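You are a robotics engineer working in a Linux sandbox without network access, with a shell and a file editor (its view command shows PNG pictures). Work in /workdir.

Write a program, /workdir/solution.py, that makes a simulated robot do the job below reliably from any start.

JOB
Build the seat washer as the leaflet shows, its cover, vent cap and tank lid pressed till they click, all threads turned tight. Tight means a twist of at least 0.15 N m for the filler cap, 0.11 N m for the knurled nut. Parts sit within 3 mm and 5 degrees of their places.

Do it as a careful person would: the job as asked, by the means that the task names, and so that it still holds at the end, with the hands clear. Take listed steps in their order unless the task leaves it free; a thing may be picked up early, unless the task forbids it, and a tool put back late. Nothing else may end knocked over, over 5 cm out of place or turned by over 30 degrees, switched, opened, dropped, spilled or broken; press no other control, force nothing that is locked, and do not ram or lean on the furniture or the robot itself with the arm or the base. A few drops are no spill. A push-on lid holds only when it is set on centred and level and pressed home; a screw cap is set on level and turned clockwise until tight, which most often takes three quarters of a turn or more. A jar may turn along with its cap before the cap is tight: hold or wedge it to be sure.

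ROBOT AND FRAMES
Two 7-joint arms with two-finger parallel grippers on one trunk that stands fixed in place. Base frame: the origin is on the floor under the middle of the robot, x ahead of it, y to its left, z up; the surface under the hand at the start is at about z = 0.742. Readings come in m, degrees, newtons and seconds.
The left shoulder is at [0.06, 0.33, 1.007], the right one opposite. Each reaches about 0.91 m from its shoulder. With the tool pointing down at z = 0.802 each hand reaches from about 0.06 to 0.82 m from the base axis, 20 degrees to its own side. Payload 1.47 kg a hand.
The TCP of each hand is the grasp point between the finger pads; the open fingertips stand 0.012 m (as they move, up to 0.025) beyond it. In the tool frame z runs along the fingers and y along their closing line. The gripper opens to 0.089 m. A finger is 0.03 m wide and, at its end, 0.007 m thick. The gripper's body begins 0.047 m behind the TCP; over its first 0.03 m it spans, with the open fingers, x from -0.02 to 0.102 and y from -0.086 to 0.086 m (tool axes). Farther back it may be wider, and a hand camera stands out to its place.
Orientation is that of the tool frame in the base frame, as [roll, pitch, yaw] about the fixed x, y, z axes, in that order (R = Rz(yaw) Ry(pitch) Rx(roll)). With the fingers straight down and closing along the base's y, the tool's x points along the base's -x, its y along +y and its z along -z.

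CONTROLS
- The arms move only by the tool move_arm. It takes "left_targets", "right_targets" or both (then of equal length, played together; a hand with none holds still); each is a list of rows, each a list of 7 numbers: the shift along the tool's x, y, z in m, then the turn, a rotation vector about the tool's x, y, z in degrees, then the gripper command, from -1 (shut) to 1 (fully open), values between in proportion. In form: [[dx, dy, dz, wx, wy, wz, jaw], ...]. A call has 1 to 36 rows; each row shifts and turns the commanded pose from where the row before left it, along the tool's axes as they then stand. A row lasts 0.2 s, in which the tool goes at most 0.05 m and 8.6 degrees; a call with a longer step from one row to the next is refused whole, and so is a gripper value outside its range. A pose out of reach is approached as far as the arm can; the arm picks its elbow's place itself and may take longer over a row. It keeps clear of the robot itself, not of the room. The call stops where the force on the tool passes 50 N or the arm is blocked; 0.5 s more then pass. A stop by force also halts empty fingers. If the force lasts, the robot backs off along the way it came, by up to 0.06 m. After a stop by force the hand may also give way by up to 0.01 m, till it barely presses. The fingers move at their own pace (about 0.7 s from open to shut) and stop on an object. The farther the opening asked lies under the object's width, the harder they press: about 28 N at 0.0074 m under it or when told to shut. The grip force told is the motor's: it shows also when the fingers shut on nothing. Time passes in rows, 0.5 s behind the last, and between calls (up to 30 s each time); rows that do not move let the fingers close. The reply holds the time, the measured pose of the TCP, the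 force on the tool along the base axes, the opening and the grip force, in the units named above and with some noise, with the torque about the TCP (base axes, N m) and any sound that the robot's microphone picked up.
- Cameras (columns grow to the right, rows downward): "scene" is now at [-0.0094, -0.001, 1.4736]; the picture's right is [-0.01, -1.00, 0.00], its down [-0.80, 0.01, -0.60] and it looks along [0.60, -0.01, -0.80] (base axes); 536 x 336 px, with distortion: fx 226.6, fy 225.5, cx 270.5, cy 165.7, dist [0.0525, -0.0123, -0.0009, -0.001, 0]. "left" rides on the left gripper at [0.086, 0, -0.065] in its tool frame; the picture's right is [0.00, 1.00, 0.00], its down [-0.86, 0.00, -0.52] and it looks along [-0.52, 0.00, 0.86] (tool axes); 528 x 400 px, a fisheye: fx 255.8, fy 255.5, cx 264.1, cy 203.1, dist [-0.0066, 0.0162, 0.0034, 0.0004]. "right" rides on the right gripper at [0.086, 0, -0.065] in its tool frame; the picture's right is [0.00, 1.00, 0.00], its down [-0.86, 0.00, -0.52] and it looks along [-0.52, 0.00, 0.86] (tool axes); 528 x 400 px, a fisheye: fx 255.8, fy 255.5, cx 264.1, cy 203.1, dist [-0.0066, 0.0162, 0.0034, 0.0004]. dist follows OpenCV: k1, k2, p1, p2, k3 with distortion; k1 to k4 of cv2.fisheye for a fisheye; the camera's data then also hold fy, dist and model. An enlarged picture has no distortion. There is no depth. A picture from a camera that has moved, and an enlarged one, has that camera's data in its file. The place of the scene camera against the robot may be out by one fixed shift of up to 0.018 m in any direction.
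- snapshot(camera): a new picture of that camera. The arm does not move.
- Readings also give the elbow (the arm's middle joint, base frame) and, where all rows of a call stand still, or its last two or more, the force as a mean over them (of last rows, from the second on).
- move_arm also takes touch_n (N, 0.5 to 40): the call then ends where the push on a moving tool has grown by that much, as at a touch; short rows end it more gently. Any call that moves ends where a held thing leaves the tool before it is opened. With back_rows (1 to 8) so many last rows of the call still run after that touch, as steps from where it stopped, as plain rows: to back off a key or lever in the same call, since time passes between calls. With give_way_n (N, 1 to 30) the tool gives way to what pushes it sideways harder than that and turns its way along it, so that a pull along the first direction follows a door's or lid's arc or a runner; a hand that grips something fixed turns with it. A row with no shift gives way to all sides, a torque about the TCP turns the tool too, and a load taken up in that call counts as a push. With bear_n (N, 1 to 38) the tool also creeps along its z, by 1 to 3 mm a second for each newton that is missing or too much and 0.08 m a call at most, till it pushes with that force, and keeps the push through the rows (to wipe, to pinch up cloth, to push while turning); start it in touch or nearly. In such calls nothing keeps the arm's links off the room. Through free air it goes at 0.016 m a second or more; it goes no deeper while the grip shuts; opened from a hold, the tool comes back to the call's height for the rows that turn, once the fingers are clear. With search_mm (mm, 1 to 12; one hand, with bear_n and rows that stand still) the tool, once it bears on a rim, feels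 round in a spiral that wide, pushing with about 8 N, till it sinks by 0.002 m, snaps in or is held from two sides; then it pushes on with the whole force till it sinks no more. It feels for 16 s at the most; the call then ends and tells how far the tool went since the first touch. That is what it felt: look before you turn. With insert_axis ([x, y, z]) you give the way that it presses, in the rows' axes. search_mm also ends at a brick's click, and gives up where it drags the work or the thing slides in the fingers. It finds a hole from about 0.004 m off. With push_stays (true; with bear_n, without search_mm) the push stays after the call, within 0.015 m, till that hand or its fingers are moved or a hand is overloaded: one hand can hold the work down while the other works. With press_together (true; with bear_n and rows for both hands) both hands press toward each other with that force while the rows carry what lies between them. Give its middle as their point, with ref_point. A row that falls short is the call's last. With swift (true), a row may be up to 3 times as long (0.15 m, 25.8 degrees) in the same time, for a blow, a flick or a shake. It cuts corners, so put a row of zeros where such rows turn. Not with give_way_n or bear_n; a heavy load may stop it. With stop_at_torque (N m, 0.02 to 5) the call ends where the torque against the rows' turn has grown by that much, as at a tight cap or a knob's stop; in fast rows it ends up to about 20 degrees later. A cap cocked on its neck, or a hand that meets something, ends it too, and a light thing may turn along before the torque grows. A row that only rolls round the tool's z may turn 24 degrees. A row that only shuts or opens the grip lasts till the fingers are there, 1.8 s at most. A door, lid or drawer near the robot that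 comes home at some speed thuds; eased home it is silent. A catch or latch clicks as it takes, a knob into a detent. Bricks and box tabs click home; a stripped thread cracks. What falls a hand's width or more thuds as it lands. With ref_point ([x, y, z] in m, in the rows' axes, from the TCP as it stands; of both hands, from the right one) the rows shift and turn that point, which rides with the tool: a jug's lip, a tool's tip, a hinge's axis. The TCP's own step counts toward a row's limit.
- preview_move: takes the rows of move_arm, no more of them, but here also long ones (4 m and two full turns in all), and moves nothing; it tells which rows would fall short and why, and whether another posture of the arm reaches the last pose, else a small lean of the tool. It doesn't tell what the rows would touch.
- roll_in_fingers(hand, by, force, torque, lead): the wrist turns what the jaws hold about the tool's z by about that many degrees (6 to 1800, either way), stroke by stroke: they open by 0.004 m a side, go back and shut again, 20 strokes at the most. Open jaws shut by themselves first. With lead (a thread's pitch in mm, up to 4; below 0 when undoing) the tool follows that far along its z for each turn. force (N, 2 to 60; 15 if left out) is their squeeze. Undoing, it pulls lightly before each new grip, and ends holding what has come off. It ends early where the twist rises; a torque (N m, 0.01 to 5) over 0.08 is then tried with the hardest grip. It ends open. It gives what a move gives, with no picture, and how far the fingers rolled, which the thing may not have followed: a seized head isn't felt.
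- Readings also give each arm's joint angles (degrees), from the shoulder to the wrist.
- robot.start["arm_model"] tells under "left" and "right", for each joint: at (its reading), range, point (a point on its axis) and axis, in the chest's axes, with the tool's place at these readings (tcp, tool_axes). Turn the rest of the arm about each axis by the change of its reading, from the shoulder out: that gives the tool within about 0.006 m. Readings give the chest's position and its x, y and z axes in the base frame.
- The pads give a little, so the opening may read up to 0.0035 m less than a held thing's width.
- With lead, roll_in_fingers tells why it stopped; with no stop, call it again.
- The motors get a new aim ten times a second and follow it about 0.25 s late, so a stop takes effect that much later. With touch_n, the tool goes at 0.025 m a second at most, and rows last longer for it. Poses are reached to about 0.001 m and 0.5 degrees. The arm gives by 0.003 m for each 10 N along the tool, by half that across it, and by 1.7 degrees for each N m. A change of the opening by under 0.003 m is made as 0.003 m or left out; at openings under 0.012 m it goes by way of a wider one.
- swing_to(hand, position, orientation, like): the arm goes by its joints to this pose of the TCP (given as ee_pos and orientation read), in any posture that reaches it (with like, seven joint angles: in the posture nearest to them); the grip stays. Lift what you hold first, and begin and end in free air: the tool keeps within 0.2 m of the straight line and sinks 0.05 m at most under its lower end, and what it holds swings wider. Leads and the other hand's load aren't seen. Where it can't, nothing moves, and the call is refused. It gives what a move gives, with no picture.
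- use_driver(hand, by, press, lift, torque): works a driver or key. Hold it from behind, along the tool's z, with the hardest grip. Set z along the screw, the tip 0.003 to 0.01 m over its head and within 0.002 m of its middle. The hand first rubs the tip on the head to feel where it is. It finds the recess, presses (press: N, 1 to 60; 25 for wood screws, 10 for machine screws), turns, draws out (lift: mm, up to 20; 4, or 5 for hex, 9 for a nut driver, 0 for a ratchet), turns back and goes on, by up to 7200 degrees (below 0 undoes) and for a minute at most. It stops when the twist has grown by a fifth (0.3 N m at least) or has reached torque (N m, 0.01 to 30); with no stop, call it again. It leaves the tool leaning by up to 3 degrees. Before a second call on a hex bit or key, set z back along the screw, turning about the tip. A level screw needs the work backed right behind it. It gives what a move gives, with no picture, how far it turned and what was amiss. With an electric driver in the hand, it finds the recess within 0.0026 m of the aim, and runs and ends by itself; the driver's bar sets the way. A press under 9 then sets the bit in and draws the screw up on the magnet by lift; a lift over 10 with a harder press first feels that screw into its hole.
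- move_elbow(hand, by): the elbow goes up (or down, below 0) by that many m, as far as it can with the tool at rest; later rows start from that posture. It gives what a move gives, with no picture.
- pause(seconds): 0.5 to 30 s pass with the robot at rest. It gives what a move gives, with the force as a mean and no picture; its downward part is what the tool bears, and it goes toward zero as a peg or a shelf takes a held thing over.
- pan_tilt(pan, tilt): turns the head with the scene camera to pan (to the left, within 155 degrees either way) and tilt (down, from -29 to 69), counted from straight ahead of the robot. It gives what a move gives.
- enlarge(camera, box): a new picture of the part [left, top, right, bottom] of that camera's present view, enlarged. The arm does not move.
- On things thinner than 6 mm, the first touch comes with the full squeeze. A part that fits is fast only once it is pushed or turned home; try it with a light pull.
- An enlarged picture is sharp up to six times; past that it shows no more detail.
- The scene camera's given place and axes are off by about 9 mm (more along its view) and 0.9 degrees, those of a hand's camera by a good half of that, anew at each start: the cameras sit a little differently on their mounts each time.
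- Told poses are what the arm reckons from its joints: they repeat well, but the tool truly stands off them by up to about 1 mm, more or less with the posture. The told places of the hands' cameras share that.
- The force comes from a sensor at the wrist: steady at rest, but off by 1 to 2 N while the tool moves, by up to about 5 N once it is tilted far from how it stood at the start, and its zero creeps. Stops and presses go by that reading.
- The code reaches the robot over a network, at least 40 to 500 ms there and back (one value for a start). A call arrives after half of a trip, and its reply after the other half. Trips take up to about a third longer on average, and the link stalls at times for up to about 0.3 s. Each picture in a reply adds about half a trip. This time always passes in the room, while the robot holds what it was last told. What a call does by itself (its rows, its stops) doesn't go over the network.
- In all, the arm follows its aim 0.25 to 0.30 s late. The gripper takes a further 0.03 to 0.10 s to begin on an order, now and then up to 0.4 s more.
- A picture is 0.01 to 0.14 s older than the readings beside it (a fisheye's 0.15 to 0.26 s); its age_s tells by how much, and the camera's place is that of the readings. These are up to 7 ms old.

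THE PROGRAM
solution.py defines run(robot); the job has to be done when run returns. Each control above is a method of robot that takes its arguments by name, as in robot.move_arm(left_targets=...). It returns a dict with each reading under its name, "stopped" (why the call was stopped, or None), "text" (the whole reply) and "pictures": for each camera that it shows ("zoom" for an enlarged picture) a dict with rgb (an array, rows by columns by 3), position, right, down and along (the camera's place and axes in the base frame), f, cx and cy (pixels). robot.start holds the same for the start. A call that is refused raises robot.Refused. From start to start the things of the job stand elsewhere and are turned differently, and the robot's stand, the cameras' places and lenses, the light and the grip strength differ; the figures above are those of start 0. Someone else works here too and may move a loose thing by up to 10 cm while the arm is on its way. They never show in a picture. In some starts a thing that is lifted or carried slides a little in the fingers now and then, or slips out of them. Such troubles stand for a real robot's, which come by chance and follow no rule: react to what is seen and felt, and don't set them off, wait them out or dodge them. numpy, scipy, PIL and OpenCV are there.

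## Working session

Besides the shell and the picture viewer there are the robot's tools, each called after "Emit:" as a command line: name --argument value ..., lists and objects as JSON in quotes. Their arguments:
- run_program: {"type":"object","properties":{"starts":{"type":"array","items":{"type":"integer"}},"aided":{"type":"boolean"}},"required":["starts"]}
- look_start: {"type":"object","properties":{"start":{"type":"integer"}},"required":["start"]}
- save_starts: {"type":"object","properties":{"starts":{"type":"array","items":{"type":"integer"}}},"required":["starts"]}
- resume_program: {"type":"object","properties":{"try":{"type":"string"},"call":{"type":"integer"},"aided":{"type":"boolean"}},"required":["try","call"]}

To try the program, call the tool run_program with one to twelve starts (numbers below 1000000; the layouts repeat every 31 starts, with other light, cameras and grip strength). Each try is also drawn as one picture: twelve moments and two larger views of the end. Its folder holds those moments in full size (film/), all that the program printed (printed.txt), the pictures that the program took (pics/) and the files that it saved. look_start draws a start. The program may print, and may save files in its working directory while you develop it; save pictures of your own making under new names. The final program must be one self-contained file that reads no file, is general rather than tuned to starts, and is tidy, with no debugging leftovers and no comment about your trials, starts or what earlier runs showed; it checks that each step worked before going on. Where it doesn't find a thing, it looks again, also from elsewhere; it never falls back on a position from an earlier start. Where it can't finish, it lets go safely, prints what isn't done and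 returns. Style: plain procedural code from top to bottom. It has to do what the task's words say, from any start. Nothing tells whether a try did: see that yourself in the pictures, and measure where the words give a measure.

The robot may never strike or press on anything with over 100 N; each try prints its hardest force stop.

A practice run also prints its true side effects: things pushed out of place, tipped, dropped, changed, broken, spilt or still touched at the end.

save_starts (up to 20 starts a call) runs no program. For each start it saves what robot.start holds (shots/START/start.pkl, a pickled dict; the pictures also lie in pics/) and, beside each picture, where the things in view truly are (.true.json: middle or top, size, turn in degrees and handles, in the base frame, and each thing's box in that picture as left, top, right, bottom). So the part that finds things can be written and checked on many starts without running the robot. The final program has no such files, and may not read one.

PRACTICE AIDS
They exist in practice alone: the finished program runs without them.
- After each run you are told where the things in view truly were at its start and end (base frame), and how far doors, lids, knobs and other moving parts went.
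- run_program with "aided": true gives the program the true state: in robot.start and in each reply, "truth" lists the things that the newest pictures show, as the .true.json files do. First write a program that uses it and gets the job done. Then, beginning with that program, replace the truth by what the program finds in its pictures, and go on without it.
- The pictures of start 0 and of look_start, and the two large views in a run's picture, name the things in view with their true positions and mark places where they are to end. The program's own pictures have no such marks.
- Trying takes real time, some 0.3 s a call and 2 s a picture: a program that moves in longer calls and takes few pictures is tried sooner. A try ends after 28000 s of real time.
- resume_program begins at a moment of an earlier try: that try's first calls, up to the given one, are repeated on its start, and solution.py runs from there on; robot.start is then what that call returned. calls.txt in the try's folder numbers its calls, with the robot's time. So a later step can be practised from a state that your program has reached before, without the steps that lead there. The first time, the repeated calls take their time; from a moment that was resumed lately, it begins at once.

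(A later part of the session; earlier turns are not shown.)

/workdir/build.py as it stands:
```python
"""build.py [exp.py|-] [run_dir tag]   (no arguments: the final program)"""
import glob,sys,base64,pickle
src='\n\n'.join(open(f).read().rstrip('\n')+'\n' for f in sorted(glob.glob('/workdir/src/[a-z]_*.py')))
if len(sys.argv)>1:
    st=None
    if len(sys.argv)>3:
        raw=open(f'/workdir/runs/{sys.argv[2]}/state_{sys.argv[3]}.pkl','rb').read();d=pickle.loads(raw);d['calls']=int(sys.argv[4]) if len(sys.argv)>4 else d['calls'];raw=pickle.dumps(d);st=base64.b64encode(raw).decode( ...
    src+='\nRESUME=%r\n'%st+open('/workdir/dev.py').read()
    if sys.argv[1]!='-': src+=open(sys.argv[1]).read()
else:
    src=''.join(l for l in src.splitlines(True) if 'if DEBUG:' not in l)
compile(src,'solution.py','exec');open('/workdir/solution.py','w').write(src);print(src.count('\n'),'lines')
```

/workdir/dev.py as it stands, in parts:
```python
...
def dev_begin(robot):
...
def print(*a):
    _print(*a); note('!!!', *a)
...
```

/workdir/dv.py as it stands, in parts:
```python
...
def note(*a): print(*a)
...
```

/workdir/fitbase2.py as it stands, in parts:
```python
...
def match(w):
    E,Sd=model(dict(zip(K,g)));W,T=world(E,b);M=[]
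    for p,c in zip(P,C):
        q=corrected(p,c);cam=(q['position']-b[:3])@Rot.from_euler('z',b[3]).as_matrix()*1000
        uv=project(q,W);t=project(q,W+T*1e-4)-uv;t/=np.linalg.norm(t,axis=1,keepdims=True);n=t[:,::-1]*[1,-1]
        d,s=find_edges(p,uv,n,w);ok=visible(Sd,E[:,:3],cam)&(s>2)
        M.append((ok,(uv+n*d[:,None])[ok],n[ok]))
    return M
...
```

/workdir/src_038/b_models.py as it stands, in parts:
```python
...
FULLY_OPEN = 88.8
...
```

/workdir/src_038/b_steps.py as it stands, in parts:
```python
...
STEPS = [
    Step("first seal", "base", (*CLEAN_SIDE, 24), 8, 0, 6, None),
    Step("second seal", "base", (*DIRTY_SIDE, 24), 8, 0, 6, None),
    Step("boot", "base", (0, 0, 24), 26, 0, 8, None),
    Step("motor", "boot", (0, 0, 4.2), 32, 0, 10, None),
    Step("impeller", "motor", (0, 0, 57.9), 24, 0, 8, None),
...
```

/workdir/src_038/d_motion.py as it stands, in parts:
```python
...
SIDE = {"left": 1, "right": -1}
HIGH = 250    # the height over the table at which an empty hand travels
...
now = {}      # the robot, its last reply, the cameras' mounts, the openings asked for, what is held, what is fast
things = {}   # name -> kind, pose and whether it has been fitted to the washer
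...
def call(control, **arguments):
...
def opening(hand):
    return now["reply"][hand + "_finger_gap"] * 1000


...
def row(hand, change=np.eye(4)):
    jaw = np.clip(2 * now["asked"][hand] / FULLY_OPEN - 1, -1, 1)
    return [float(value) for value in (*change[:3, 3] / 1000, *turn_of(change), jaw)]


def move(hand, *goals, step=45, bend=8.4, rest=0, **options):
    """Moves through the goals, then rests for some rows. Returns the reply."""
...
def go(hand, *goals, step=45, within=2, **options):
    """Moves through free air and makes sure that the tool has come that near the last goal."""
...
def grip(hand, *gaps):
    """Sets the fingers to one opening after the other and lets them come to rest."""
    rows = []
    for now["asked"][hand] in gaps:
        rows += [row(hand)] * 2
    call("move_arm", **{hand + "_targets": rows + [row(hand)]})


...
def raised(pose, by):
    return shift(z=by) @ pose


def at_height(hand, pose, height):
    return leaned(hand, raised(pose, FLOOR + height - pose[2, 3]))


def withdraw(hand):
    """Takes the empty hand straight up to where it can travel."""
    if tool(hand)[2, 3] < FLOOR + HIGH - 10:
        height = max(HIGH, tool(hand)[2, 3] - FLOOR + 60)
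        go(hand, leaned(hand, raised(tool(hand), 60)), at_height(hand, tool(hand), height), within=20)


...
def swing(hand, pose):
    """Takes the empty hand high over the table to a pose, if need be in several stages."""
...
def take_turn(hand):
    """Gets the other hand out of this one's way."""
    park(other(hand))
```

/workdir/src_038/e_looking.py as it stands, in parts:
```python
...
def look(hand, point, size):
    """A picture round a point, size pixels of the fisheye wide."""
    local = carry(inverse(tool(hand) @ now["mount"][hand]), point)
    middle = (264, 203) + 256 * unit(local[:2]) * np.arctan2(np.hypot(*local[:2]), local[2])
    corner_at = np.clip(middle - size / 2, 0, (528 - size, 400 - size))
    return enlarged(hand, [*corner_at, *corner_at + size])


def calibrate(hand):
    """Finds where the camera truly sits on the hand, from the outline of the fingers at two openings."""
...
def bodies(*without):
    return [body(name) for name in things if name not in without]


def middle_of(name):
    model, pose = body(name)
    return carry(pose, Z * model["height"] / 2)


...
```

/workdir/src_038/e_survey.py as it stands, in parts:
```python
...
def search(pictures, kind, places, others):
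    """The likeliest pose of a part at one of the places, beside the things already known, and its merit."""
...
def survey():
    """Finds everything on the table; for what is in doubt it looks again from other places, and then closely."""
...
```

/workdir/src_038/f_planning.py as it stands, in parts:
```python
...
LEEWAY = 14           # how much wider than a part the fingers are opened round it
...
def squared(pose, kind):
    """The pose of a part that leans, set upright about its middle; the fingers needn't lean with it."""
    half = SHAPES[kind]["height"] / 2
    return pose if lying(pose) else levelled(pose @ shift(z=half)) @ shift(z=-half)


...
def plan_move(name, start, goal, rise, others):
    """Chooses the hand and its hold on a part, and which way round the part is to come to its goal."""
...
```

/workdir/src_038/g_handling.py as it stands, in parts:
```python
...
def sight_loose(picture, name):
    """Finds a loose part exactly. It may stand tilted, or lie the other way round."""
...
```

```bash
cd /workdir; cat ctx.py; grep -B5 "slipped out" runs/038_start41/log.txt | cut -c1-210; grep -B4 "slipped out" runs/038_start93/log.txt | cut -c1-210
```

```text
import sys,re
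# ctx.py run pattern before after [nth] [width]
L=open('/workdir/runs/%s/log.txt'%sys.argv[1]).read().split('\n')
k=[i for i,l in enumerate(L) if re.search(sys.argv[2],l)][int(sys.argv[5]) if len(sys.argv)>5 else 0]
for l in L[max(k-int(sys.argv[3]),0):k+int(sys.argv[4])+1]:
    l=re.sub(r'\s+',' ',l);l=re.sub(r"J\[.*?\]|Tz \S+|'insert_axis': \[.*?\]|move_ | \((right|left) hand\)","",l).replace("'","").replace('[ ','[');print(l[:int(sys.argv[6]) if len(sys.argv)>6 else 150])
   sight first seal 1.0 d[ 0.51 -1.39  0.66] r[ 0.13  0.18 -0.  ] [511.28 179.61 742.66] tilt 0.2 yaw 0.0
      true-minus-mine first seal [ 0.7  1.4 -0.9] true [0.512, 0.181, 0.746] tilt 0 yaw -40.0
#36 93s move_ L 7 {'touch_n': 5} [511.3, 179.4, 770.0] F [-0.3, 0.4, 0.2] Tz 0.01 g 39.6 0.0   
#37 96s move_ L 5  [511.3, 179.4, 770.3] F [-0.3, 0.1, 0.5] Tz 0.01 g 24.4 3.5  stopped in row 5 (left hand): the held thing left the tool 
#38 97s move_ L 5  [511.9, 179.5, 794.8] F [-0.7, -0.2, 1.0] Tz 0.01 g 23.2 0.0  stopped in row 3 (left hand): the held thing left the tool 
!!! first seal: it slipped out of the fingers
--
      true-minus-mine foam [ 0.1 -1.  -0.2] true [0.711, -0.274, 0.751] tilt 0 yaw 90.0
#335 781s move_ R 7 {'touch_n': 5} [710.7, -273.3, 774.5] F [0.7, -0.1, -0.2] Tz -0.01 g 58.0 0.0   
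#336 783s move_ R 5  [710.9, -273.4, 775.4] F [0.4, 0.0, 0.5] Tz 0.01 g 31.2 20.1   
#337 785s move_ R 3  [710.8, -273.5, 775.2] F [0.5, 0.1, -0.1] Tz -0.01 g 35.5 10.6  stopped in row 3 (right hand): the held thing left the tool 
#338 787s move_ R 5  [710.8, -273.5, 806.3] F [0.6, 0.0, -0.2] Tz -0.01 g 33.6 0.0  stopped in row 4 (right hand): the held thing left the tool 
!!! foam: it slipped out of the fingers
--
   sight foam 0.98 d[ 0.97 -0.7   0.19] r[-0.16  0.09 -0.  ] [ 710.95 -273.43  742.19] tilt 0.2 yaw 102.9
      true-minus-mine foam [ 0.  -0.6 -0.2] true [0.711, -0.274, 0.751] tilt 0 yaw 97.0
#364 844s move_ R 7 {'touch_n': 5} [710.8, -273.7, 774.5] F [0.6, 0.1, -0.2] Tz -0.01 g 58.0 0.0   
#365 848s move_ R 5  [710.7, -273.8, 774.9] F [0.9, -0.1, -0.1] Tz -0.01 g 34.3 9.8   
#366 849s move_ R 5  [710.7, -273.5, 805.5] F [0.4, -0.1, -0.4] Tz 0.0 g 33.6 0.3  stopped in row 4 (right hand): the held thing left the tool 
!!! foam: it slipped out of the fingers
--
      true-minus-mine foam [ 0.4 -0.  -0.1] true [0.712, -0.273, 0.751] tilt 0 yaw 90.0
#392 898s move_ R 7 {'touch_n': 5} [711.2, -272.9, 775.0] F [0.6, -0.3, -0.2] Tz 0.0 g 58.0 0.2   
#393 901s move_ R 5  [711.9, -272.8, 775.6] F [0.7, -0.4, 0.8] Tz 0.0 g 32.4 22.4   
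#394 903s move_ R 3  [711.4, -272.8, 774.7] F [0.3, -0.2, -0.3] Tz -0.02 g 37.2 12.2   
#395 905s move_ R 4  [711.0, -272.5, 804.6] F [0.8, -0.1, -0.3] Tz -0.01 g 34.0 0.1  stopped in row 4 (right hand): the held thing left the tool 
!!! foam: it slipped out of the fingers
--
   sight foam 0.99 d[ 1.26 -0.57 -0.07] r[-0.19  0.09 -0.  ] [ 711.29 -272.18  741.93] tilt 0.2 yaw 51.3
      true-minus-mine foam [-0.3 -0.9  0.1] true [0.711, -0.273, 0.751] tilt 0 yaw 99.0
#421 956s move_ R 7 {'touch_n': 5} [711.6, -271.8, 775.1] F [0.7, 0.2, -0.2] Tz -0.01 g 58.0 0.2   
#422 959s move_ R 5  [711.5, -271.8, 774.9] F [0.8, 0.0, -0.2] Tz -0.01 g 34.8 9.4  stopped in row 5 (right hand): the held thing left the tool 
#423 960s move_ R 5  [711.2, -271.9, 795.1] F [1.0, 0.0, -0.5] Tz 0.0 g 34.0 0.0  stopped in row 3 (right hand): the held thing left the tool 
!!! foam: it slipped out of the fingers
      true-minus-mine foam [ 0.3 -0.1 -0.6] true [0.396, -0.238, 0.751] tilt 0 yaw -7.0
#260 528s move_ R 7 {'touch_n': 5} [395.6, -237.3, 775.4] F [0.3, -0.6, -0.3] Tz 0.01 g 58.0 0.1   
#261 531s move_ R 5  [395.5, -237.8, 774.9] F [0.1, -0.4, -0.9] Tz 0.0 g 35.5 10.2   
#262 532s move_ R 4  [395.9, -237.7, 805.0] F [0.2, -0.8, -0.4] Tz 0.0 g 35.2 0.0  stopped in row 4 (right hand): the held thing left the tool 
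!!! foam: it slipped out of the fingers
--
#375 745s move_ L 9 {'touch_n': 5} [592.8, 248.9, 770.9] F [0.0, 0.4, -0.3] Tz 0.03 g 55.7 0.1 J[8, 29, 1, 112, -1, 39, -51]  
#376 747s move_ L 5  [592.9, 249.0, 771.1] F [0.2, 0.5, 0.0] Tz 0.03 g 42.4 27.7   
#377 748s move_ L 5  [593.2, 248.9, 801.3] F [0.1, 0.1, -0.9] Tz 0.02 g 42.4 27.3   
#378 751s move_ L 12  [582.0, 19.4, 955.7] F [-0.3, -0.1, -0.6] Tz 0.01 g 34.0 0.0 J[27, 35, 5, 69, -2, 83, 5] stopped in row 11 (left hand): the held thing left the tool {'heard': 'thud'}
!!! cap: it slipped out of the fingers
--
#449 936s move_ L 9 {'touch_n': 5} [585.9, 158.6, 773.8] F [0.2, 0.4, -0.6] Tz -0.03 g 55.7 0.0 J[55, 50, -30, 139, 13, -57, 26]  
#450 939s move_ L 5  [585.9, 158.6, 774.0] F [0.2, 0.6, -0.5] Tz -0.06 g 41.2 27.7   
#451 941s move_ L 5  [586.0, 159.6, 804.6] F [0.1, 0.6, -0.5] Tz -0.07 g 41.2 27.3   
#452 946s move_ L 19  [422.0, 162.1, 954.8] F [-0.2, -0.3, -0.8] Tz -0.01 g 33.3 0.0 J[-78, -23, 101, 111, 6, 86, -40] stopped in row 17 (left hand): the held thing left the tool {'heard': 'thud'}
!!! cap: it slipped out of the fingers
```

```bash
cd /workdir; cat > t48.py <<'EOF'
import glob,re,sys
kind=sys.argv[1]
for d in sorted(glob.glob('runs/03[4578]_start*')):
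    L=open(d+'/log.txt').read().split('\n')
    for i,l in enumerate(L):
        if l.startswith('PLAN') and re.match('PLAN (first |second )?'+kind,l):
            tilt=re.search(r'tilt (\d+)',l).group(1)
            k=next((j for j in range(i+1,min(i+22,len(L))) if 'true-minus' in L[j] or '!!!' in L[j]),None)
            if k is None or '!!!' in L[k]: continue
            out=[]
            for m in L[k+2:k+6]:
                if m.startswith('!!!'): out.append('!!!');break
                g=re.search(r"(\d+)s move_ . (\d+) .*\[([\d.]+), (-?[\d.]+), ([\d.]+)\] F \[(.*?)\].* g ([\d.]+) ([\d.]+)",m)
                if g: out.append('%s r%s z%s %s@%s%s'%(g.group(1),g.group(2),g.group(5),g.group(7),g.group(8),' LEFT' if 'left the tool' in m else ''))
            print(d[5:].replace('_start','/'),'t'+tilt,' | '.join(out[:4] if '!!!' in out else out[:2]))
EOF
python3 t48.py foam; python3 t48.py seal | grep -E "LEFT|!!!"; python3 t48.py boot | grep -E "LEFT|!!!"
```

```text
034/1 t8 656 r5 z776.9 40.0@2.0 | 657 r4 z806.9 40.0@2.0
034/2 t0 666 r5 z775.9 39.5@1.7 | 668 r5 z805.8 39.5@1.8
034/4 t0 675 r5 z777.1 39.9@1.5 | 677 r5 z807.6 39.9@1.4
034/5 t0 637 r5 z776.1 39.5@1.6 | 639 r5 z806.6 39.5@1.4
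034/7 t8 566 r5 z776.1 42.0@2.1 LEFT | 567 r5 z805.3 38.7@0.0 LEFT | !!!
034/7 t8 589 r5 z777.5 39.6@2.1 | 591 r5 z807.2 39.6@1.9
034/8 t0 612 r5 z775.8 40.0@1.9 | 614 r5 z806.3 40.0@1.8
034/9 t8 619 r5 z778.4 39.6@2.1 | 621 r5 z807.9 38.8@0.1 LEFT | !!!
034/9 t8 651 r5 z777.8 39.6@1.0 | 653 r5 z807.7 39.6@1.7
035/10 t0 767 r5 z776.4 35.9@4.4 | 769 r5 z806.7 35.9@4.1
035/13 t0 648 r5 z776.6 35.2@5.0 | 650 r5 z806.6 35.2@4.7
035/14 t16 649 r5 z778.4 35.6@4.0 | 651 r4 z807.8 35.6@4.2
035/31 t0 860 r5 z776.4 35.7@4.5 | 862 r5 z806.3 35.7@4.4
035/32 t8 763 r5 z778.5 36.1@5.2 | 765 r4 z807.6 35.7@5.5
035/36 t0 604 r5 z776.8 35.2@5.3 | 605 r5 z806.8 35.2@5.0
035/39 t0 573 r5 z775.8 36.0@4.4 | 574 r5 z806.1 36.0@4.1
037/11 t8 740 r5 z777.3 36.0@4.5 | 742 r4 z806.5 36.0@4.6 | 744 r12 z933.3 33.9@0.0 LEFT | !!!
037/11 t8 794 r5 z777.8 35.7@4.3 | 796 r4 z807.0 35.7@4.6
037/12 t0 740 r5 z776.4 30.5@18.2 | !!!
037/12 t0 760 r5 z776.4 35.3@9.8 | 762 r5 z806.7 34.7@6.1
037/15 t0 535 r5 z777.8 35.3@5.4 | 537 r5 z806.7 35.3@4.5
037/31 t0 518 r5 z776.1 35.3@4.5 | 520 r5 z806.0 35.3@4.6
037/31 t0 579 r5 z900.8 35.3@4.8 | 580 r5 z931.6 35.3@5.4
037/32 t8 665 r5 z778.4 36.1@5.1 | 667 r5 z807.7 35.7@4.4
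037/33 t0 654 r5 z776.5 35.6@4.6 | 656 r5 z806.4 35.6@4.2
037/34 t8 641 r5 z777.0 35.5@5.2 | 643 r4 z806.0 35.5@4.6
037/34 t8 716 r5 z903.6 35.5@4.9 | 718 r5 z933.9 35.5@5.0
037/34 t8 767 r5 z899.8 35.5@4.8 | 769 r5 z929.9 35.5@4.4
037/35 t0 571 r5 z776.0 35.3@4.7 | 573 r5 z806.3 35.3@5.0
037/37 t0 642 r5 z776.5 36.0@4.0 | 643 r5 z806.7 36.0@4.3
037/38 t8 558 r5 z777.6 35.9@5.2 | 560 r5 z806.8 35.5@4.9
037/40 t8 789 r5 z777.2 35.6@4.1 | 791 r4 z806.5 35.6@4.0
038/41 t0 783 r5 z775.4 31.2@20.1 | 785 r3 z775.2 35.5@10.6 LEFT | 787 r5 z806.3 33.6@0.0 LEFT | !!!
038/41 t0 848 r5 z774.9 34.3@9.8 | 849 r5 z805.5 33.6@0.3 LEFT | !!!
038/41 t0 901 r5 z775.6 32.4@22.4 | 903 r3 z774.7 37.2@12.2 | 905 r4 z804.6 34.0@0.1 LEFT | !!!
038/41 t0 959 r5 z774.9 34.8@9.4 LEFT | 960 r5 z795.1 34.0@0.0 LEFT | !!!
038/41 t0 1015 r5 z775.6 34.8@5.3 | 1017 r5 z806.1 34.8@5.0
038/42 t8 633 r5 z776.3 35.6@4.7 | 635 r5 z805.5 35.6@4.3
038/43 t0 600 r5 z776.1 35.3@4.9 | 602 r5 z806.3 35.3@4.7
038/44 t0 660 r5 z775.3 36.0@4.5 | 661 r5 z805.2 36.0@4.2
038/45 t16 581 r5 z777.5 35.5@4.3 | 583 r5 z806.5 35.5@3.9
038/46 t0 535 r5 z775.6 35.6@4.5 | 536 r5 z806.0 35.6@5.0
038/65 t8 719 r5 z776.0 35.5@4.5 | 720 r4 z805.4 35.5@4.7
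038/67 t0 651 r5 z774.9 35.1@4.7 | 653 r5 z805.0 35.1@4.1
038/70 t0 527 r5 z774.9 35.7@5.0 | 528 r5 z804.9 35.2@4.9
038/93 t0 531 r5 z774.9 35.5@10.2 | 532 r4 z805.0 35.2@0.0 LEFT | !!!
038/93 t0 585 r5 z775.8 31.9@21.1 | 586 r3 z774.9 34.8@4.9
038/94 t8 626 r5 z777.0 35.6@4.7 | 627 r4 z806.4 35.6@4.7
038/97 t0 614 r5 z775.1 35.6@4.8 | 616 r5 z805.5 35.6@4.9
034/1 t0 166 r5 z769.7 24.4@1.6 LEFT | 168 r5 z800.6 24.0@2.2
034/4 t0 126 r5 z771.6 23.2@1.4 LEFT | 128 r5 z801.9 23.2@1.5
035/10 t8 142 r5 z770.6 23.1@1.5 LEFT | 144 r5 z801.1 23.1@2.5
035/12 t0 133 r5 z769.3 26.3@0.8 LEFT | 135 r5 z800.5 24.4@3.8
035/12 t0 209 r5 z769.0 24.4@3.2 LEFT | 211 r5 z799.5 24.4@4.1
035/12 t119 478 r5 z776.4 22.7@0.0 | !!!
035/12 t119 497 r5 z776.2 22.7@0.1 | !!!
035/12 t119 516 r5 z774.6 22.7@0.1 | !!!
035/13 t12 96 r5 z771.9 24.8@4.4 LEFT | 98 r5 z802.5 24.5@3.5
035/13 t4 144 r5 z768.9 24.5@1.9 LEFT | 145 r4 z798.6 24.0@3.8
035/31 t0 346 r5 z768.9 23.1@0.7 LEFT | 347 r5 z799.9 23.5@1.7
035/40 t8 178 r5 z770.3 24.4@2.3 LEFT | 180 r4 z800.3 24.1@4.0
037/11 t8 178 r5 z770.6 24.0@2.4 | 179 r5 z801.0 22.8@0.1 LEFT | !!!
037/12 t0 95 r5 z769.1 26.3@0.1 LEFT | !!!
037/12 t0 204 r5 z769.5 20.7@19.5 LEFT | !!!
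037/15 t0 86 r5 z769.3 20.5@18.1 LEFT | !!!
037/32 t8 134 r5 z771.1 23.9@3.2 LEFT | 136 r5 z801.9 23.9@2.7
037/35 t0 85 r5 z768.9 23.5@1.4 LEFT | 87 r5 z799.2 23.5@1.2
038/41 t0 96 r5 z770.3 24.4@3.5 LEFT | 97 r5 z794.8 23.2@0.0 LEFT | !!!
038/43 t0 126 r5 z769.6 23.2@0.0 LEFT | 128 r3 z769.7 23.6@1.6
038/43 t0 170 r5 z769.1 32.4@0.1 LEFT | 171 r3 z769.1 24.5@3.2
038/65 t8 172 r5 z770.3 23.2@1.1 LEFT | 173 r4 z800.0 23.2@1.9
038/67 t12 136 r5 z771.3 23.7@0.2 LEFT | 138 r3 z771.4 24.3@2.8
038/93 t0 86 r5 z770.0 23.9@3.4 LEFT | 87 r5 z801.5 23.9@3.4
038/97 t0 131 r5 z769.7 23.2@0.4 LEFT | 133 r3 z769.7 23.9@1.7
034/6 t0 148 r5 z793.2 33.6@8.7 | 149 r5 z822.2 33.6@8.3 | 152 r11 z849.3 30.4@0.0 LEFT | !!!
035/34 t0 273 r5 z792.8 34.5@7.2 | 274 r5 z822.7 34.5@7.2 | 276 r20 z925.5 31.2@0.0 LEFT | !!!
```

```bash
cd /workdir; cat > x4.py <<'EOF'

def run(robot):
    dev_begin(robot)
    things.clear()
    now.update(robot=robot, reply=robot.start, mount={}, mat={}, told={}, failed=[],
               asked=dict.fromkeys(SIDE, FULLY_OPEN), step=None, held=None, lost=None, fast=set(), catches=0)
    for hand in SIDE: calibrate(hand)
    survey()
    def rd(hand, r=None): return '%.1f@%.1f%s' % (opening(hand), now["reply"][hand + "_grasp_force"], 'L' if now["reply"]["stopped"] else '')
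    for name, ways in (("foam", {"A": (2, -10), "B": (3, 0, -3.3, -6.6, -10), "C": (2, -30), "D": (2, -16)}), ("first seal", {"A": (2, -2.8), "B": (6.5, 3.4, 0.3, -2.8), "D": (2, -5)})):
        step = [s for s in STEPS if s.name == name][0]
        plan = plan_move(name, things[name]["pose"], things[name]["pose"], 8, bodies(name))
        hand, w = plan.hand, plan.pinch.width
        take_turn(hand); grasp = plan.start @ plan.hold
        swing(hand, at_height(hand, grasp, HIGH)); grip(hand, w + LEEWAY)
        go(hand, raised(grasp, 25))
        for rep in range(3):
            try: sight_loose(look(hand, middle_of(name), 200), name)
            except Trouble: break
            grasp = squared(things[name]["pose"], things[name]["kind"]) @ plan.hold
            for key, gaps in ways.items():
                move(hand, grasp, step=5, rest=2, touch_n=5)
                grip(hand, *[w + g for g in gaps]); out = [rd(hand)]
                for _ in range(4):
                    call("move_arm", **{hand + "_targets": [row(hand)]}); out.append(rd(hand))
                move(hand, raised(grasp, 14), step=15, rest=2); out.append('up ' + rd(hand))
                if now["reply"][hand + "_grasp_force"] > 0.5: move(hand, grasp, step=5, rest=1)
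                grip(hand, w + LEEWAY)
                note('TRIAL', name, key, ' '.join(out))
            go(hand, raised(grasp, 25))
        withdraw(hand)
EOF
python3 build.py x4.py
```

```text
2031 lines
```

Emit:
run_program --starts '[41,93,43,12]' --aided true

```text
start 41: the program ran to its end; ended at 404 s after 237 calls; force stops 0; side effects: none; picture: runs/039_start41/film.png
truly, at the start (base frame, m): washer base middle [0.579, -0.074, 0.766], turned -89.0 degrees; tank seal middle [0.512, 0.181, 0.746], turned -40.0 degrees; tank seal middle [0.58, 0.214, 0.746], turned 66.0 degrees; clean tank middle [0.694, 0.227, 0.799], turned 59.0 degrees; strainer middle [0.519, 0.113, 0.753], turned -164.0 degrees; waste tank middle [0.703, -0.366, 0.79], turned 95.0 degrees; float middle [0.438, -0.23, 0.751], turned -24.0 degrees; motor boot middle [0.434, 0.179, 0.76], turned -20.0 degrees; motor middle [0.702, -0.021, 0.782], turned -161.0 degrees; impeller middle [0.426, 0.047, 0.748], turned -17.0 degrees; foam filter middle [0.711, -0.274, 0.751], turned 90.0 degrees; brush nozzle middle [0.435, -0.295, 0.786], turned -34.0 degrees; filler cap middle [0.634, 0.113, 0.754], turned -147.0 degrees; tank lid middle [0.546, -0.368, 0.756], turned -90.0 degrees; knurled nut middle [0.369, -0.21, 0.748], turned 8.0 degrees; motor cover middle [0.426, -0.095, 0.794], turned -94.0 degrees
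truly, at the end (base frame, m): washer base middle [0.579, -0.074, 0.766], turned -89.0 degrees; tank seal middle [0.512, 0.181, 0.746], turned -38.0 degrees; tank seal middle [0.58, 0.214, 0.746], turned 66.0 degrees; clean tank middle [0.694, 0.227, 0.799], turned 59.0 degrees; strainer middle [0.519, 0.113, 0.753], turned -164.0 degrees; waste tank middle [0.703, -0.366, 0.79], turned 95.0 degrees; float middle [0.438, -0.23, 0.751], turned -24.0 degrees; motor boot middle [0.434, 0.179, 0.76], turned -20.0 degrees; motor middle [0.702, -0.021, 0.782], turned -161.0 degrees; impeller middle [0.426, 0.047, 0.748], turned -17.0 degrees; foam filter middle [0.711, -0.272, 0.751], turned 94.0 degrees; brush nozzle middle [0.435, -0.295, 0.786], turned -34.0 degrees; filler cap middle [0.634, 0.113, 0.754], turned -147.0 degrees; tank lid middle [0.546, -0.368, 0.756], turned -90.0 degrees; knurled nut middle [0.369, -0.21, 0.748], turned 8.0 degrees; motor cover middle [0.426, -0.095, 0.794], turned -94.0 degrees

start 93: the program ran to its end; ended at 354 s after 237 calls; force stops 0; side effects: none; picture: runs/039_start93/film.png
truly, at the start (base frame, m): washer base middle [0.586, -0.073, 0.766], turned -87.0 degrees; tank seal middle [0.382, -0.011, 0.746], turned -57.0 degrees; tank seal middle [0.521, 0.136, 0.746], turned -7.0 degrees; clean tank middle [0.648, 0.149, 0.799], turned 78.0 degrees; strainer middle [0.7, 0.02, 0.753], turned -45.0 degrees; waste tank middle [0.664, -0.361, 0.79], turned 71.0 degrees; float middle [0.462, -0.286, 0.751], turned -85.0 degrees; motor boot middle [0.453, 0.106, 0.76], turned 82.0 degrees; motor middle [0.463, -0.093, 0.782], turned 117.0 degrees; impeller middle [0.462, 0.031, 0.748], turned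 106.0 degrees; foam filter middle [0.396, -0.238, 0.751], turned -7.0 degrees; brush nozzle middle [0.39, -0.122, 0.786], turned 82.0 degrees; filler cap middle [0.594, 0.249, 0.754], turned -25.0 degrees; tank lid middle [0.54, -0.373, 0.756], turned -117.0 degrees; knurled nut middle [0.415, 0.21, 0.748], turned 31.0 degrees; motor cover middle [0.458, -0.165, 0.794], turned -95.0 degrees
truly, at the end (base frame, m): washer base middle [0.586, -0.073, 0.766], turned -87.0 degrees; tank seal middle [0.384, -0.008, 0.746], turned -68.0 degrees; tank seal middle [0.521, 0.136, 0.746], turned -7.0 degrees; clean tank middle [0.648, 0.149, 0.799], turned 78.0 degrees; strainer middle [0.7, 0.02, 0.753], turned -45.0 degrees; waste tank middle [0.664, -0.361, 0.79], turned 71.0 degrees; float middle [0.462, -0.286, 0.751], turned -85.0 degrees; motor boot middle [0.453, 0.106, 0.76], turned 82.0 degrees; motor middle [0.463, -0.093, 0.782], turned 117.0 degrees; impeller middle [0.462, 0.031, 0.748], turned 106.0 degrees; foam filter middle [0.395, -0.243, 0.751], turned -11.0 degrees; brush nozzle middle [0.39, -0.122, 0.786], turned 82.0 degrees; filler cap middle [0.594, 0.249, 0.754], turned -25.0 degrees; tank lid middle [0.54, -0.373, 0.756], turned -117.0 degrees; knurled nut middle [0.415, 0.21, 0.748], turned 31.0 degrees; motor cover middle [0.458, -0.165, 0.794], turned -95.0 degrees

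start 43: the program ran to its end; ended at 349 s after 238 calls; force stops 0; side effects: none; picture: runs/039_start43/film.png
truly, at the start (base frame, m): washer base middle [0.667, -0.067, 0.766], turned 107.0 degrees; tank seal middle [0.436, 0.074, 0.746], turned -25.0 degrees; tank seal middle [0.606, 0.291, 0.746], turned -109.0 degrees; clean tank middle [0.709, 0.274, 0.799], turned 129.0 degrees; strainer middle [0.576, 0.148, 0.753], turned 42.0 degrees; waste tank middle [0.71, -0.32, 0.79], turned -90.0 degrees; float middle [0.804, -0.366, 0.751], turned 42.0 degrees; motor boot middle [0.544, 0.242, 0.76], turned 64.0 degrees; motor middle [0.457, 0.255, 0.782], turned 5.0 degrees; impeller middle [0.464, 0.139, 0.748], turned -98.0 degrees; foam filter middle [0.515, -0.194, 0.751], turned -91.0 degrees; brush nozzle middle [0.431, -0.213, 0.786], turned 88.0 degrees; filler cap middle [0.725, 0.171, 0.754], turned -9.0 degrees; tank lid middle [0.554, -0.323, 0.756], turned 101.0 degrees; knurled nut middle [0.754, -0.256, 0.748], turned 112.0 degrees; motor cover middle [0.508, -0.036, 0.771], turned -85.0 degrees
truly, at the end (base frame, m): washer base middle [0.667, -0.067, 0.766], turned 107.0 degrees; tank seal middle [0.436, 0.074, 0.746], turned -25.0 degrees; tank seal middle [0.606, 0.29, 0.746], turned -112.0 degrees; clean tank middle [0.709, 0.274, 0.799], turned 129.0 degrees; strainer middle [0.576, 0.148, 0.753], turned 42.0 degrees; waste tank middle [0.71, -0.32, 0.79], turned -90.0 degrees; float middle [0.804, -0.366, 0.751], turned 42.0 degrees; motor boot middle [0.544, 0.242, 0.76], turned 64.0 degrees; motor middle [0.457, 0.255, 0.782], turned 5.0 degrees; impeller middle [0.464, 0.139, 0.748], turned -98.0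 degrees; foam filter middle [0.516, -0.194, 0.751], turned -94.0 degrees; brush nozzle middle [0.431, -0.213, 0.786], turned 88.0 degrees; filler cap middle [0.725, 0.171, 0.754], turned -9.0 degrees; tank lid middle [0.554, -0.323, 0.756], turned 101.0 degrees; knurled nut middle [0.754, -0.256, 0.748], turned 112.0 degrees; motor cover middle [0.508, -0.036, 0.771], turned -85.0 degrees

start 12: the program ran to its end; ended at 398 s after 237 calls; force stops 0; side effects: none; picture: runs/039_start12/film.png
truly, at the start (base frame, m): washer base middle [0.667, -0.067, 0.766], turned 107.0 degrees; tank seal middle [0.436, 0.074, 0.746], turned -25.0 degrees; tank seal middle [0.606, 0.291, 0.746], turned -109.0 degrees; clean tank middle [0.709, 0.274, 0.799], turned 129.0 degrees; strainer middle [0.576, 0.148, 0.753], turned 42.0 degrees; waste tank middle [0.71, -0.32, 0.79], turned -90.0 degrees; motor boot middle [0.544, 0.242, 0.76], turned 64.0 degrees; motor middle [0.457, 0.255, 0.782], turned 5.0 degrees; impeller middle [0.464, 0.139, 0.748], turned -98.0 degrees; foam filter middle [0.515, -0.194, 0.751], turned -91.0 degrees; brush nozzle middle [0.431, -0.213, 0.786], turned 88.0 degrees; filler cap middle [0.725, 0.171, 0.754], turned -9.0 degrees; tank lid middle [0.554, -0.323, 0.756], turned 101.0 degrees; knurled nut middle [0.754, -0.256, 0.748], turned 112.0 degrees; motor cover middle [0.508, -0.036, 0.771], turned -85.0 degrees; vent cap middle [0.447, -0.321, 0.753], turned -161.0 degrees
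truly, at the end (base frame, m): washer base middle [0.667, -0.067, 0.766], turned 107.0 degrees; tank seal middle [0.436, 0.074, 0.746], turned -25.0 degrees; tank seal middle [0.606, 0.291, 0.746], turned -113.0 degrees; clean tank middle [0.709, 0.274, 0.799], turned 129.0 degrees; strainer middle [0.576, 0.148, 0.753], turned 42.0 degrees; waste tank middle [0.71, -0.32, 0.79], turned -90.0 degrees; float middle [0.804, -0.366, 0.751], turned 42.0 degrees; motor boot middle [0.544, 0.242, 0.76], turned 64.0 degrees; motor middle [0.457, 0.255, 0.782], turned 5.0 degrees; impeller middle [0.464, 0.139, 0.748], turned -98.0 degrees; foam filter middle [0.515, -0.195, 0.751], turned -94.0 degrees; brush nozzle middle [0.431, -0.213, 0.786], turned 88.0 degrees; filler cap middle [0.725, 0.171, 0.754], turned -9.0 degrees; tank lid middle [0.554, -0.323, 0.756], turned 101.0 degrees; knurled nut middle [0.754, -0.256, 0.748], turned 112.0 degrees; motor cover middle [0.508, -0.036, 0.771], turned -85.0 degrees
```

```bash
cd /workdir; for d in runs/039*; do echo $d; grep TRIAL $d/log.txt | sort -s -k2,4 | sed 's/first seal/seal/' | sort -s -k2,3; done
```

```text
runs/039_start12
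TRIAL foam A 34.7@4.6 34.7@5.0 34.7@4.6 34.7@4.8 34.7@5.1 up 34.7@5.1
TRIAL foam A 35.3@9.3 38.4@13.1L 34.4@4.7 34.7@5.1 34.7@4.9 up 34.7@5.3
TRIAL foam A 35.6@10.4L 34.7@9.6L 33.6@1.4 36.1@14.4L 34.7@5.6 up 34.7@4.9
TRIAL foam B 34.4@6.0 38.4@11.4L 34.7@7.1 35.6@12.7L 33.9@4.8 up 33.9@0.0L
TRIAL foam B 35.3@4.0 35.3@4.6 35.3@4.5 35.3@4.9 35.3@4.3 up 35.3@4.2
TRIAL foam B 35.3@4.9 35.3@5.0 35.3@4.8 35.3@4.8 35.3@4.5 up 35.3@4.2
TRIAL foam C 26.9@27.6 26.9@27.5 26.9@27.6 26.9@28.0 26.9@27.7 up 26.9@27.7
TRIAL foam C 26.9@27.7 26.9@27.8 26.9@27.9 26.9@27.9 26.9@27.7 up 26.9@27.7
TRIAL foam C 26.9@28.2 26.9@27.7 26.9@27.5 26.9@28.2 26.9@27.8 up 26.9@28.2
TRIAL foam D 30.8@10.3 30.8@10.2 30.8@11.1 30.8@11.1 30.8@10.8 up 30.8@10.4
TRIAL foam D 30.8@10.3 30.8@11.2 30.8@10.7 30.8@10.3 30.8@10.7 up 30.8@10.5
TRIAL foam D 30.8@11.1 30.8@11.4 30.8@11.0 30.8@10.7 30.8@11.2 up 30.8@10.3
TRIAL seal A 24.4@3.7 24.4@3.9 24.4@3.7 24.4@3.9 24.4@3.2 up 24.4@4.1
TRIAL seal A 24.4@4.3L 24.4@4.0 24.4@3.4 24.4@4.0 24.4@3.9 up 24.4@3.8
TRIAL seal A 24.4@3.5 24.4@3.6 24.4@4.3 24.4@3.7 24.4@3.9 up 24.4@3.7
TRIAL seal B 24.4@3.0L 24.4@4.3L 24.9@3.8L 24.4@4.0L 24.4@3.7 up 24.4@3.3
TRIAL seal B 24.4@3.7L 24.4@3.7 24.4@3.6 24.4@4.4 24.4@3.5 up 24.4@3.3
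TRIAL seal B 24.1@4.7 24.1@4.7 24.1@4.6 24.1@4.1 24.1@4.6 up 24.1@4.4
TRIAL seal D 23.2@7.4 23.2@7.4 23.2@7.5 23.2@7.6 23.2@7.7 up 23.2@7.5
TRIAL seal D 23.2@8.0 23.2@8.1 23.2@8.2 23.2@7.6 23.2@7.4 up 23.2@7.9
TRIAL seal D 22.7@7.5 22.7@7.3 22.7@8.2 22.7@7.6 22.7@7.2 up 22.7@7.9
runs/039_start41
TRIAL foam A 34.8@5.0 34.8@5.6 34.8@5.2 34.8@5.0 34.8@4.5 up 34.8@4.6
TRIAL foam A 35.2@10.0L 34.0@8.7 34.3@6.2 34.3@3.2 36.7@8.4L up 34.8@4.9
TRIAL foam A 36.0@10.1 34.3@7.9 36.4@12.6L 34.3@5.9 35.2@4.7 up 35.2@4.2
TRIAL foam B 34.0@5.5 37.6@12.4L 36.0@12.3L 34.8@8.8L 35.2@4.2 up 35.2@4.4
TRIAL foam B 35.2@6.8L 34.8@5.0 34.8@4.7 34.8@5.2 34.8@5.0 up 34.8@5.1
TRIAL foam B 36.0@10.4 33.6@7.4 35.5@9.5L 34.3@6.7 35.5@11.4L up 33.1@0.2L
TRIAL foam C 26.8@27.8 26.8@27.8 26.8@27.7 26.8@27.6 26.8@28.1 up 26.8@27.7
TRIAL foam C 26.8@27.9 26.8@27.8 26.8@27.9 26.8@27.8 26.8@28.2 up 26.8@27.6
TRIAL foam C 26.8@28.0 26.8@27.5 26.8@28.0 26.8@28.1 26.8@27.9 up 26.8@27.9
TRIAL foam D 30.4@11.0 30.4@11.5 30.4@10.9 30.4@11.3 30.4@11.5 up 30.4@11.2
TRIAL foam D 30.7@10.7 30.7@10.9 30.7@11.1 30.7@10.5 30.7@10.9 up 30.7@11.0
TRIAL foam D 30.7@11.3 30.7@11.5 30.7@10.6 30.7@11.7 30.7@11.0 up 30.7@11.0
TRIAL seal A 24.4@3.6 24.4@3.5 24.4@3.2 24.4@2.9 24.4@3.2 up 24.4@4.0
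TRIAL seal A 24.4@3.9 24.4@3.3 24.4@4.7 24.4@3.4 24.4@3.6 up 24.4@3.0
TRIAL seal A 24.4@3.8 24.4@3.5 24.4@5.1 24.4@4.2 24.4@4.2 up 24.4@4.3
TRIAL seal B 24.0@4.8 24.0@4.8 24.0@4.7 24.0@3.7 24.0@4.7 up 24.0@4.7
TRIAL seal B 24.0@4.5 24.0@4.1 24.0@4.1 24.0@4.3 24.0@3.7 up 24.0@4.9
TRIAL seal B 24.0@4.3 24.0@4.9 24.0@3.8 24.0@4.4 24.0@4.5 up 24.0@4.2
TRIAL seal D 23.2@7.5 23.2@7.2 23.2@7.8 23.2@7.2 23.2@7.5 up 23.2@7.7
TRIAL seal D 23.2@8.0 23.2@8.4 23.2@7.7 23.2@7.6 23.2@7.6 up 23.2@8.1
TRIAL seal D 22.8@8.2 22.8@8.7 22.8@8.1 22.8@8.4 22.8@9.0 up 22.8@8.8
runs/039_start43
TRIAL foam A 34.7@4.9 34.7@4.9 34.7@4.5 34.7@4.4 34.7@4.6 up 34.7@4.1
TRIAL foam A 35.3@4.7 35.3@4.5 35.3@4.5 35.3@5.0 35.3@4.4 up 35.3@4.4
TRIAL foam A 35.6@4.0 35.6@4.2 35.6@4.7 35.6@4.5 35.6@4.2 up 35.6@4.6
TRIAL foam B 33.7@0.8 35.3@4.8L 35.3@4.6 35.3@4.2 35.3@5.1 up 35.3@4.7
TRIAL foam B 34.7@4.0 35.3@4.9 35.3@4.4 35.3@4.4 35.3@4.8 up 35.3@4.8
TRIAL foam B 34.7@5.4 34.7@5.1 34.7@5.5 34.7@4.9 34.7@5.0 up 34.7@4.9
TRIAL foam C 26.8@27.4 26.8@27.8 26.8@28.1 26.8@28.2 26.8@27.8 up 26.8@28.3
TRIAL foam C 26.8@28.0 26.8@27.6 26.8@27.3 26.8@28.1 26.8@27.7 up 26.8@28.0
TRIAL foam C 26.8@28.3 26.8@28.0 26.8@28.1 26.8@27.9 26.8@28.0 up 26.8@28.2
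TRIAL foam D 30.4@10.9 30.4@11.4 30.4@10.9 30.4@10.7 30.4@11.4 up 30.4@10.8
TRIAL foam D 30.4@11.2 30.4@11.5 30.4@11.2 30.4@11.0 30.4@10.9 up 30.4@11.0
TRIAL foam D 31.1@10.4 31.1@9.7 31.1@10.0 31.1@9.7 31.1@10.3 up 31.1@10.0
TRIAL seal A 23.9@4.1 23.9@3.8 23.9@4.3 23.9@4.3 23.9@4.1 up 23.9@4.0
TRIAL seal A 24.5@4.2 24.5@3.8 24.5@3.8 24.5@3.5 24.5@3.9 up 24.5@4.1
TRIAL seal A 24.5@3.5 24.5@3.0 24.5@3.8 24.5@3.4 24.5@3.4 up 24.5@3.6
TRIAL seal B 23.9@4.4 23.9@3.9 23.9@4.2 23.9@4.6 23.9@4.5 up 23.9@4.3
TRIAL seal B 23.9@4.3 23.9@4.6 23.9@4.2 23.9@4.4 23.9@4.3 up 23.9@4.5
TRIAL seal B 23.9@4.8 23.9@4.4 23.9@4.3 23.9@3.9 23.9@4.0 up 23.9@4.1
TRIAL seal D 23.2@8.3 23.2@7.3 23.2@7.9 23.2@7.9 23.2@7.7 up 23.2@7.7
TRIAL seal D 23.2@7.1 23.2@7.5 23.2@6.6 23.2@7.3 23.2@7.1 up 23.2@7.0
TRIAL seal D 23.2@7.3 23.2@7.0 23.2@7.6 23.2@6.5 23.2@6.6 up 23.2@6.9
runs/039_start93
TRIAL foam A 30.0@16.5 34.4@4.9 34.4@5.1 34.4@5.0 34.4@4.7 up 34.4@5.1
TRIAL foam A 34.8@5.2 34.8@5.2 34.8@5.1 34.8@5.2 34.8@5.2 up 34.4@5.6
TRIAL foam A 35.5@9.2 35.5@10.3 36.5@15.6L 35.2@5.0 35.2@4.6 up 35.2@4.7
TRIAL foam B 34.0@10.0 41.2@5.3L 36.9@10.0L 34.4@6.2 34.8@8.8 up 33.6@0.1L
TRIAL foam B 34.4@5.1 34.8@7.1 34.4@6.2 30.0@15.5L 37.2@7.7L up 35.2@0.1L
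TRIAL foam B 35.5@10.6L 35.9@14.4L 34.0@5.4 32.5@22.4 30.4@16.7 up 35.9@0.1L
TRIAL foam C 26.8@27.5 26.8@28.3 26.8@27.7 26.8@27.9 26.8@27.6 up 26.8@28.2
TRIAL foam C 26.8@28.0 26.8@27.9 26.8@27.9 26.8@28.0 26.8@28.0 up 26.8@27.8
TRIAL foam C 26.8@28.0 26.8@27.8 26.8@27.9 26.8@28.1 26.8@27.6 up 26.8@27.6
TRIAL foam D 30.4@11.2 30.4@11.0 30.4@11.3 30.4@10.8 30.4@10.3 up 30.4@11.1
TRIAL foam D 30.8@10.4 30.8@10.0 30.8@10.1 30.8@10.5 30.8@10.8 up 30.8@10.6
TRIAL foam D 30.8@11.2 30.8@11.7 30.8@11.4 30.8@10.8 30.8@11.0 up 30.8@11.0
TRIAL seal A 23.9@3.9 23.9@3.4 23.9@4.0 23.9@3.7 23.9@4.0 up 23.9@3.9
TRIAL seal A 23.6@3.8 23.6@4.3 23.6@4.0 23.6@4.1 23.6@4.1 up 23.6@3.8
TRIAL seal A 23.9@1.8 23.9@1.8 23.9@1.8 23.9@2.0 23.9@1.5 up 23.9@2.2
TRIAL seal B 23.9@3.3 23.9@4.0 23.9@3.3 23.9@3.3 23.9@3.4 up 23.9@3.6
TRIAL seal B 32.9@0.1L 23.6@1.9 23.6@1.9 23.6@2.3 23.6@1.9 up 23.6@1.7
TRIAL seal B 23.6@1.8 23.6@2.1 23.6@1.5 23.6@2.0 23.6@1.8 up 23.6@2.0
TRIAL seal D 22.4@8.2 22.4@7.8 22.4@7.3 22.4@7.9 22.4@7.3 up 22.4@7.8
TRIAL seal D 22.4@4.9 22.4@4.1 22.4@4.2 22.4@4.8 22.4@5.1 up 22.4@4.8
TRIAL seal D 22.4@4.7 22.4@4.5 22.4@4.8 22.4@4.7 22.4@5.1 up 22.4@4.4
```

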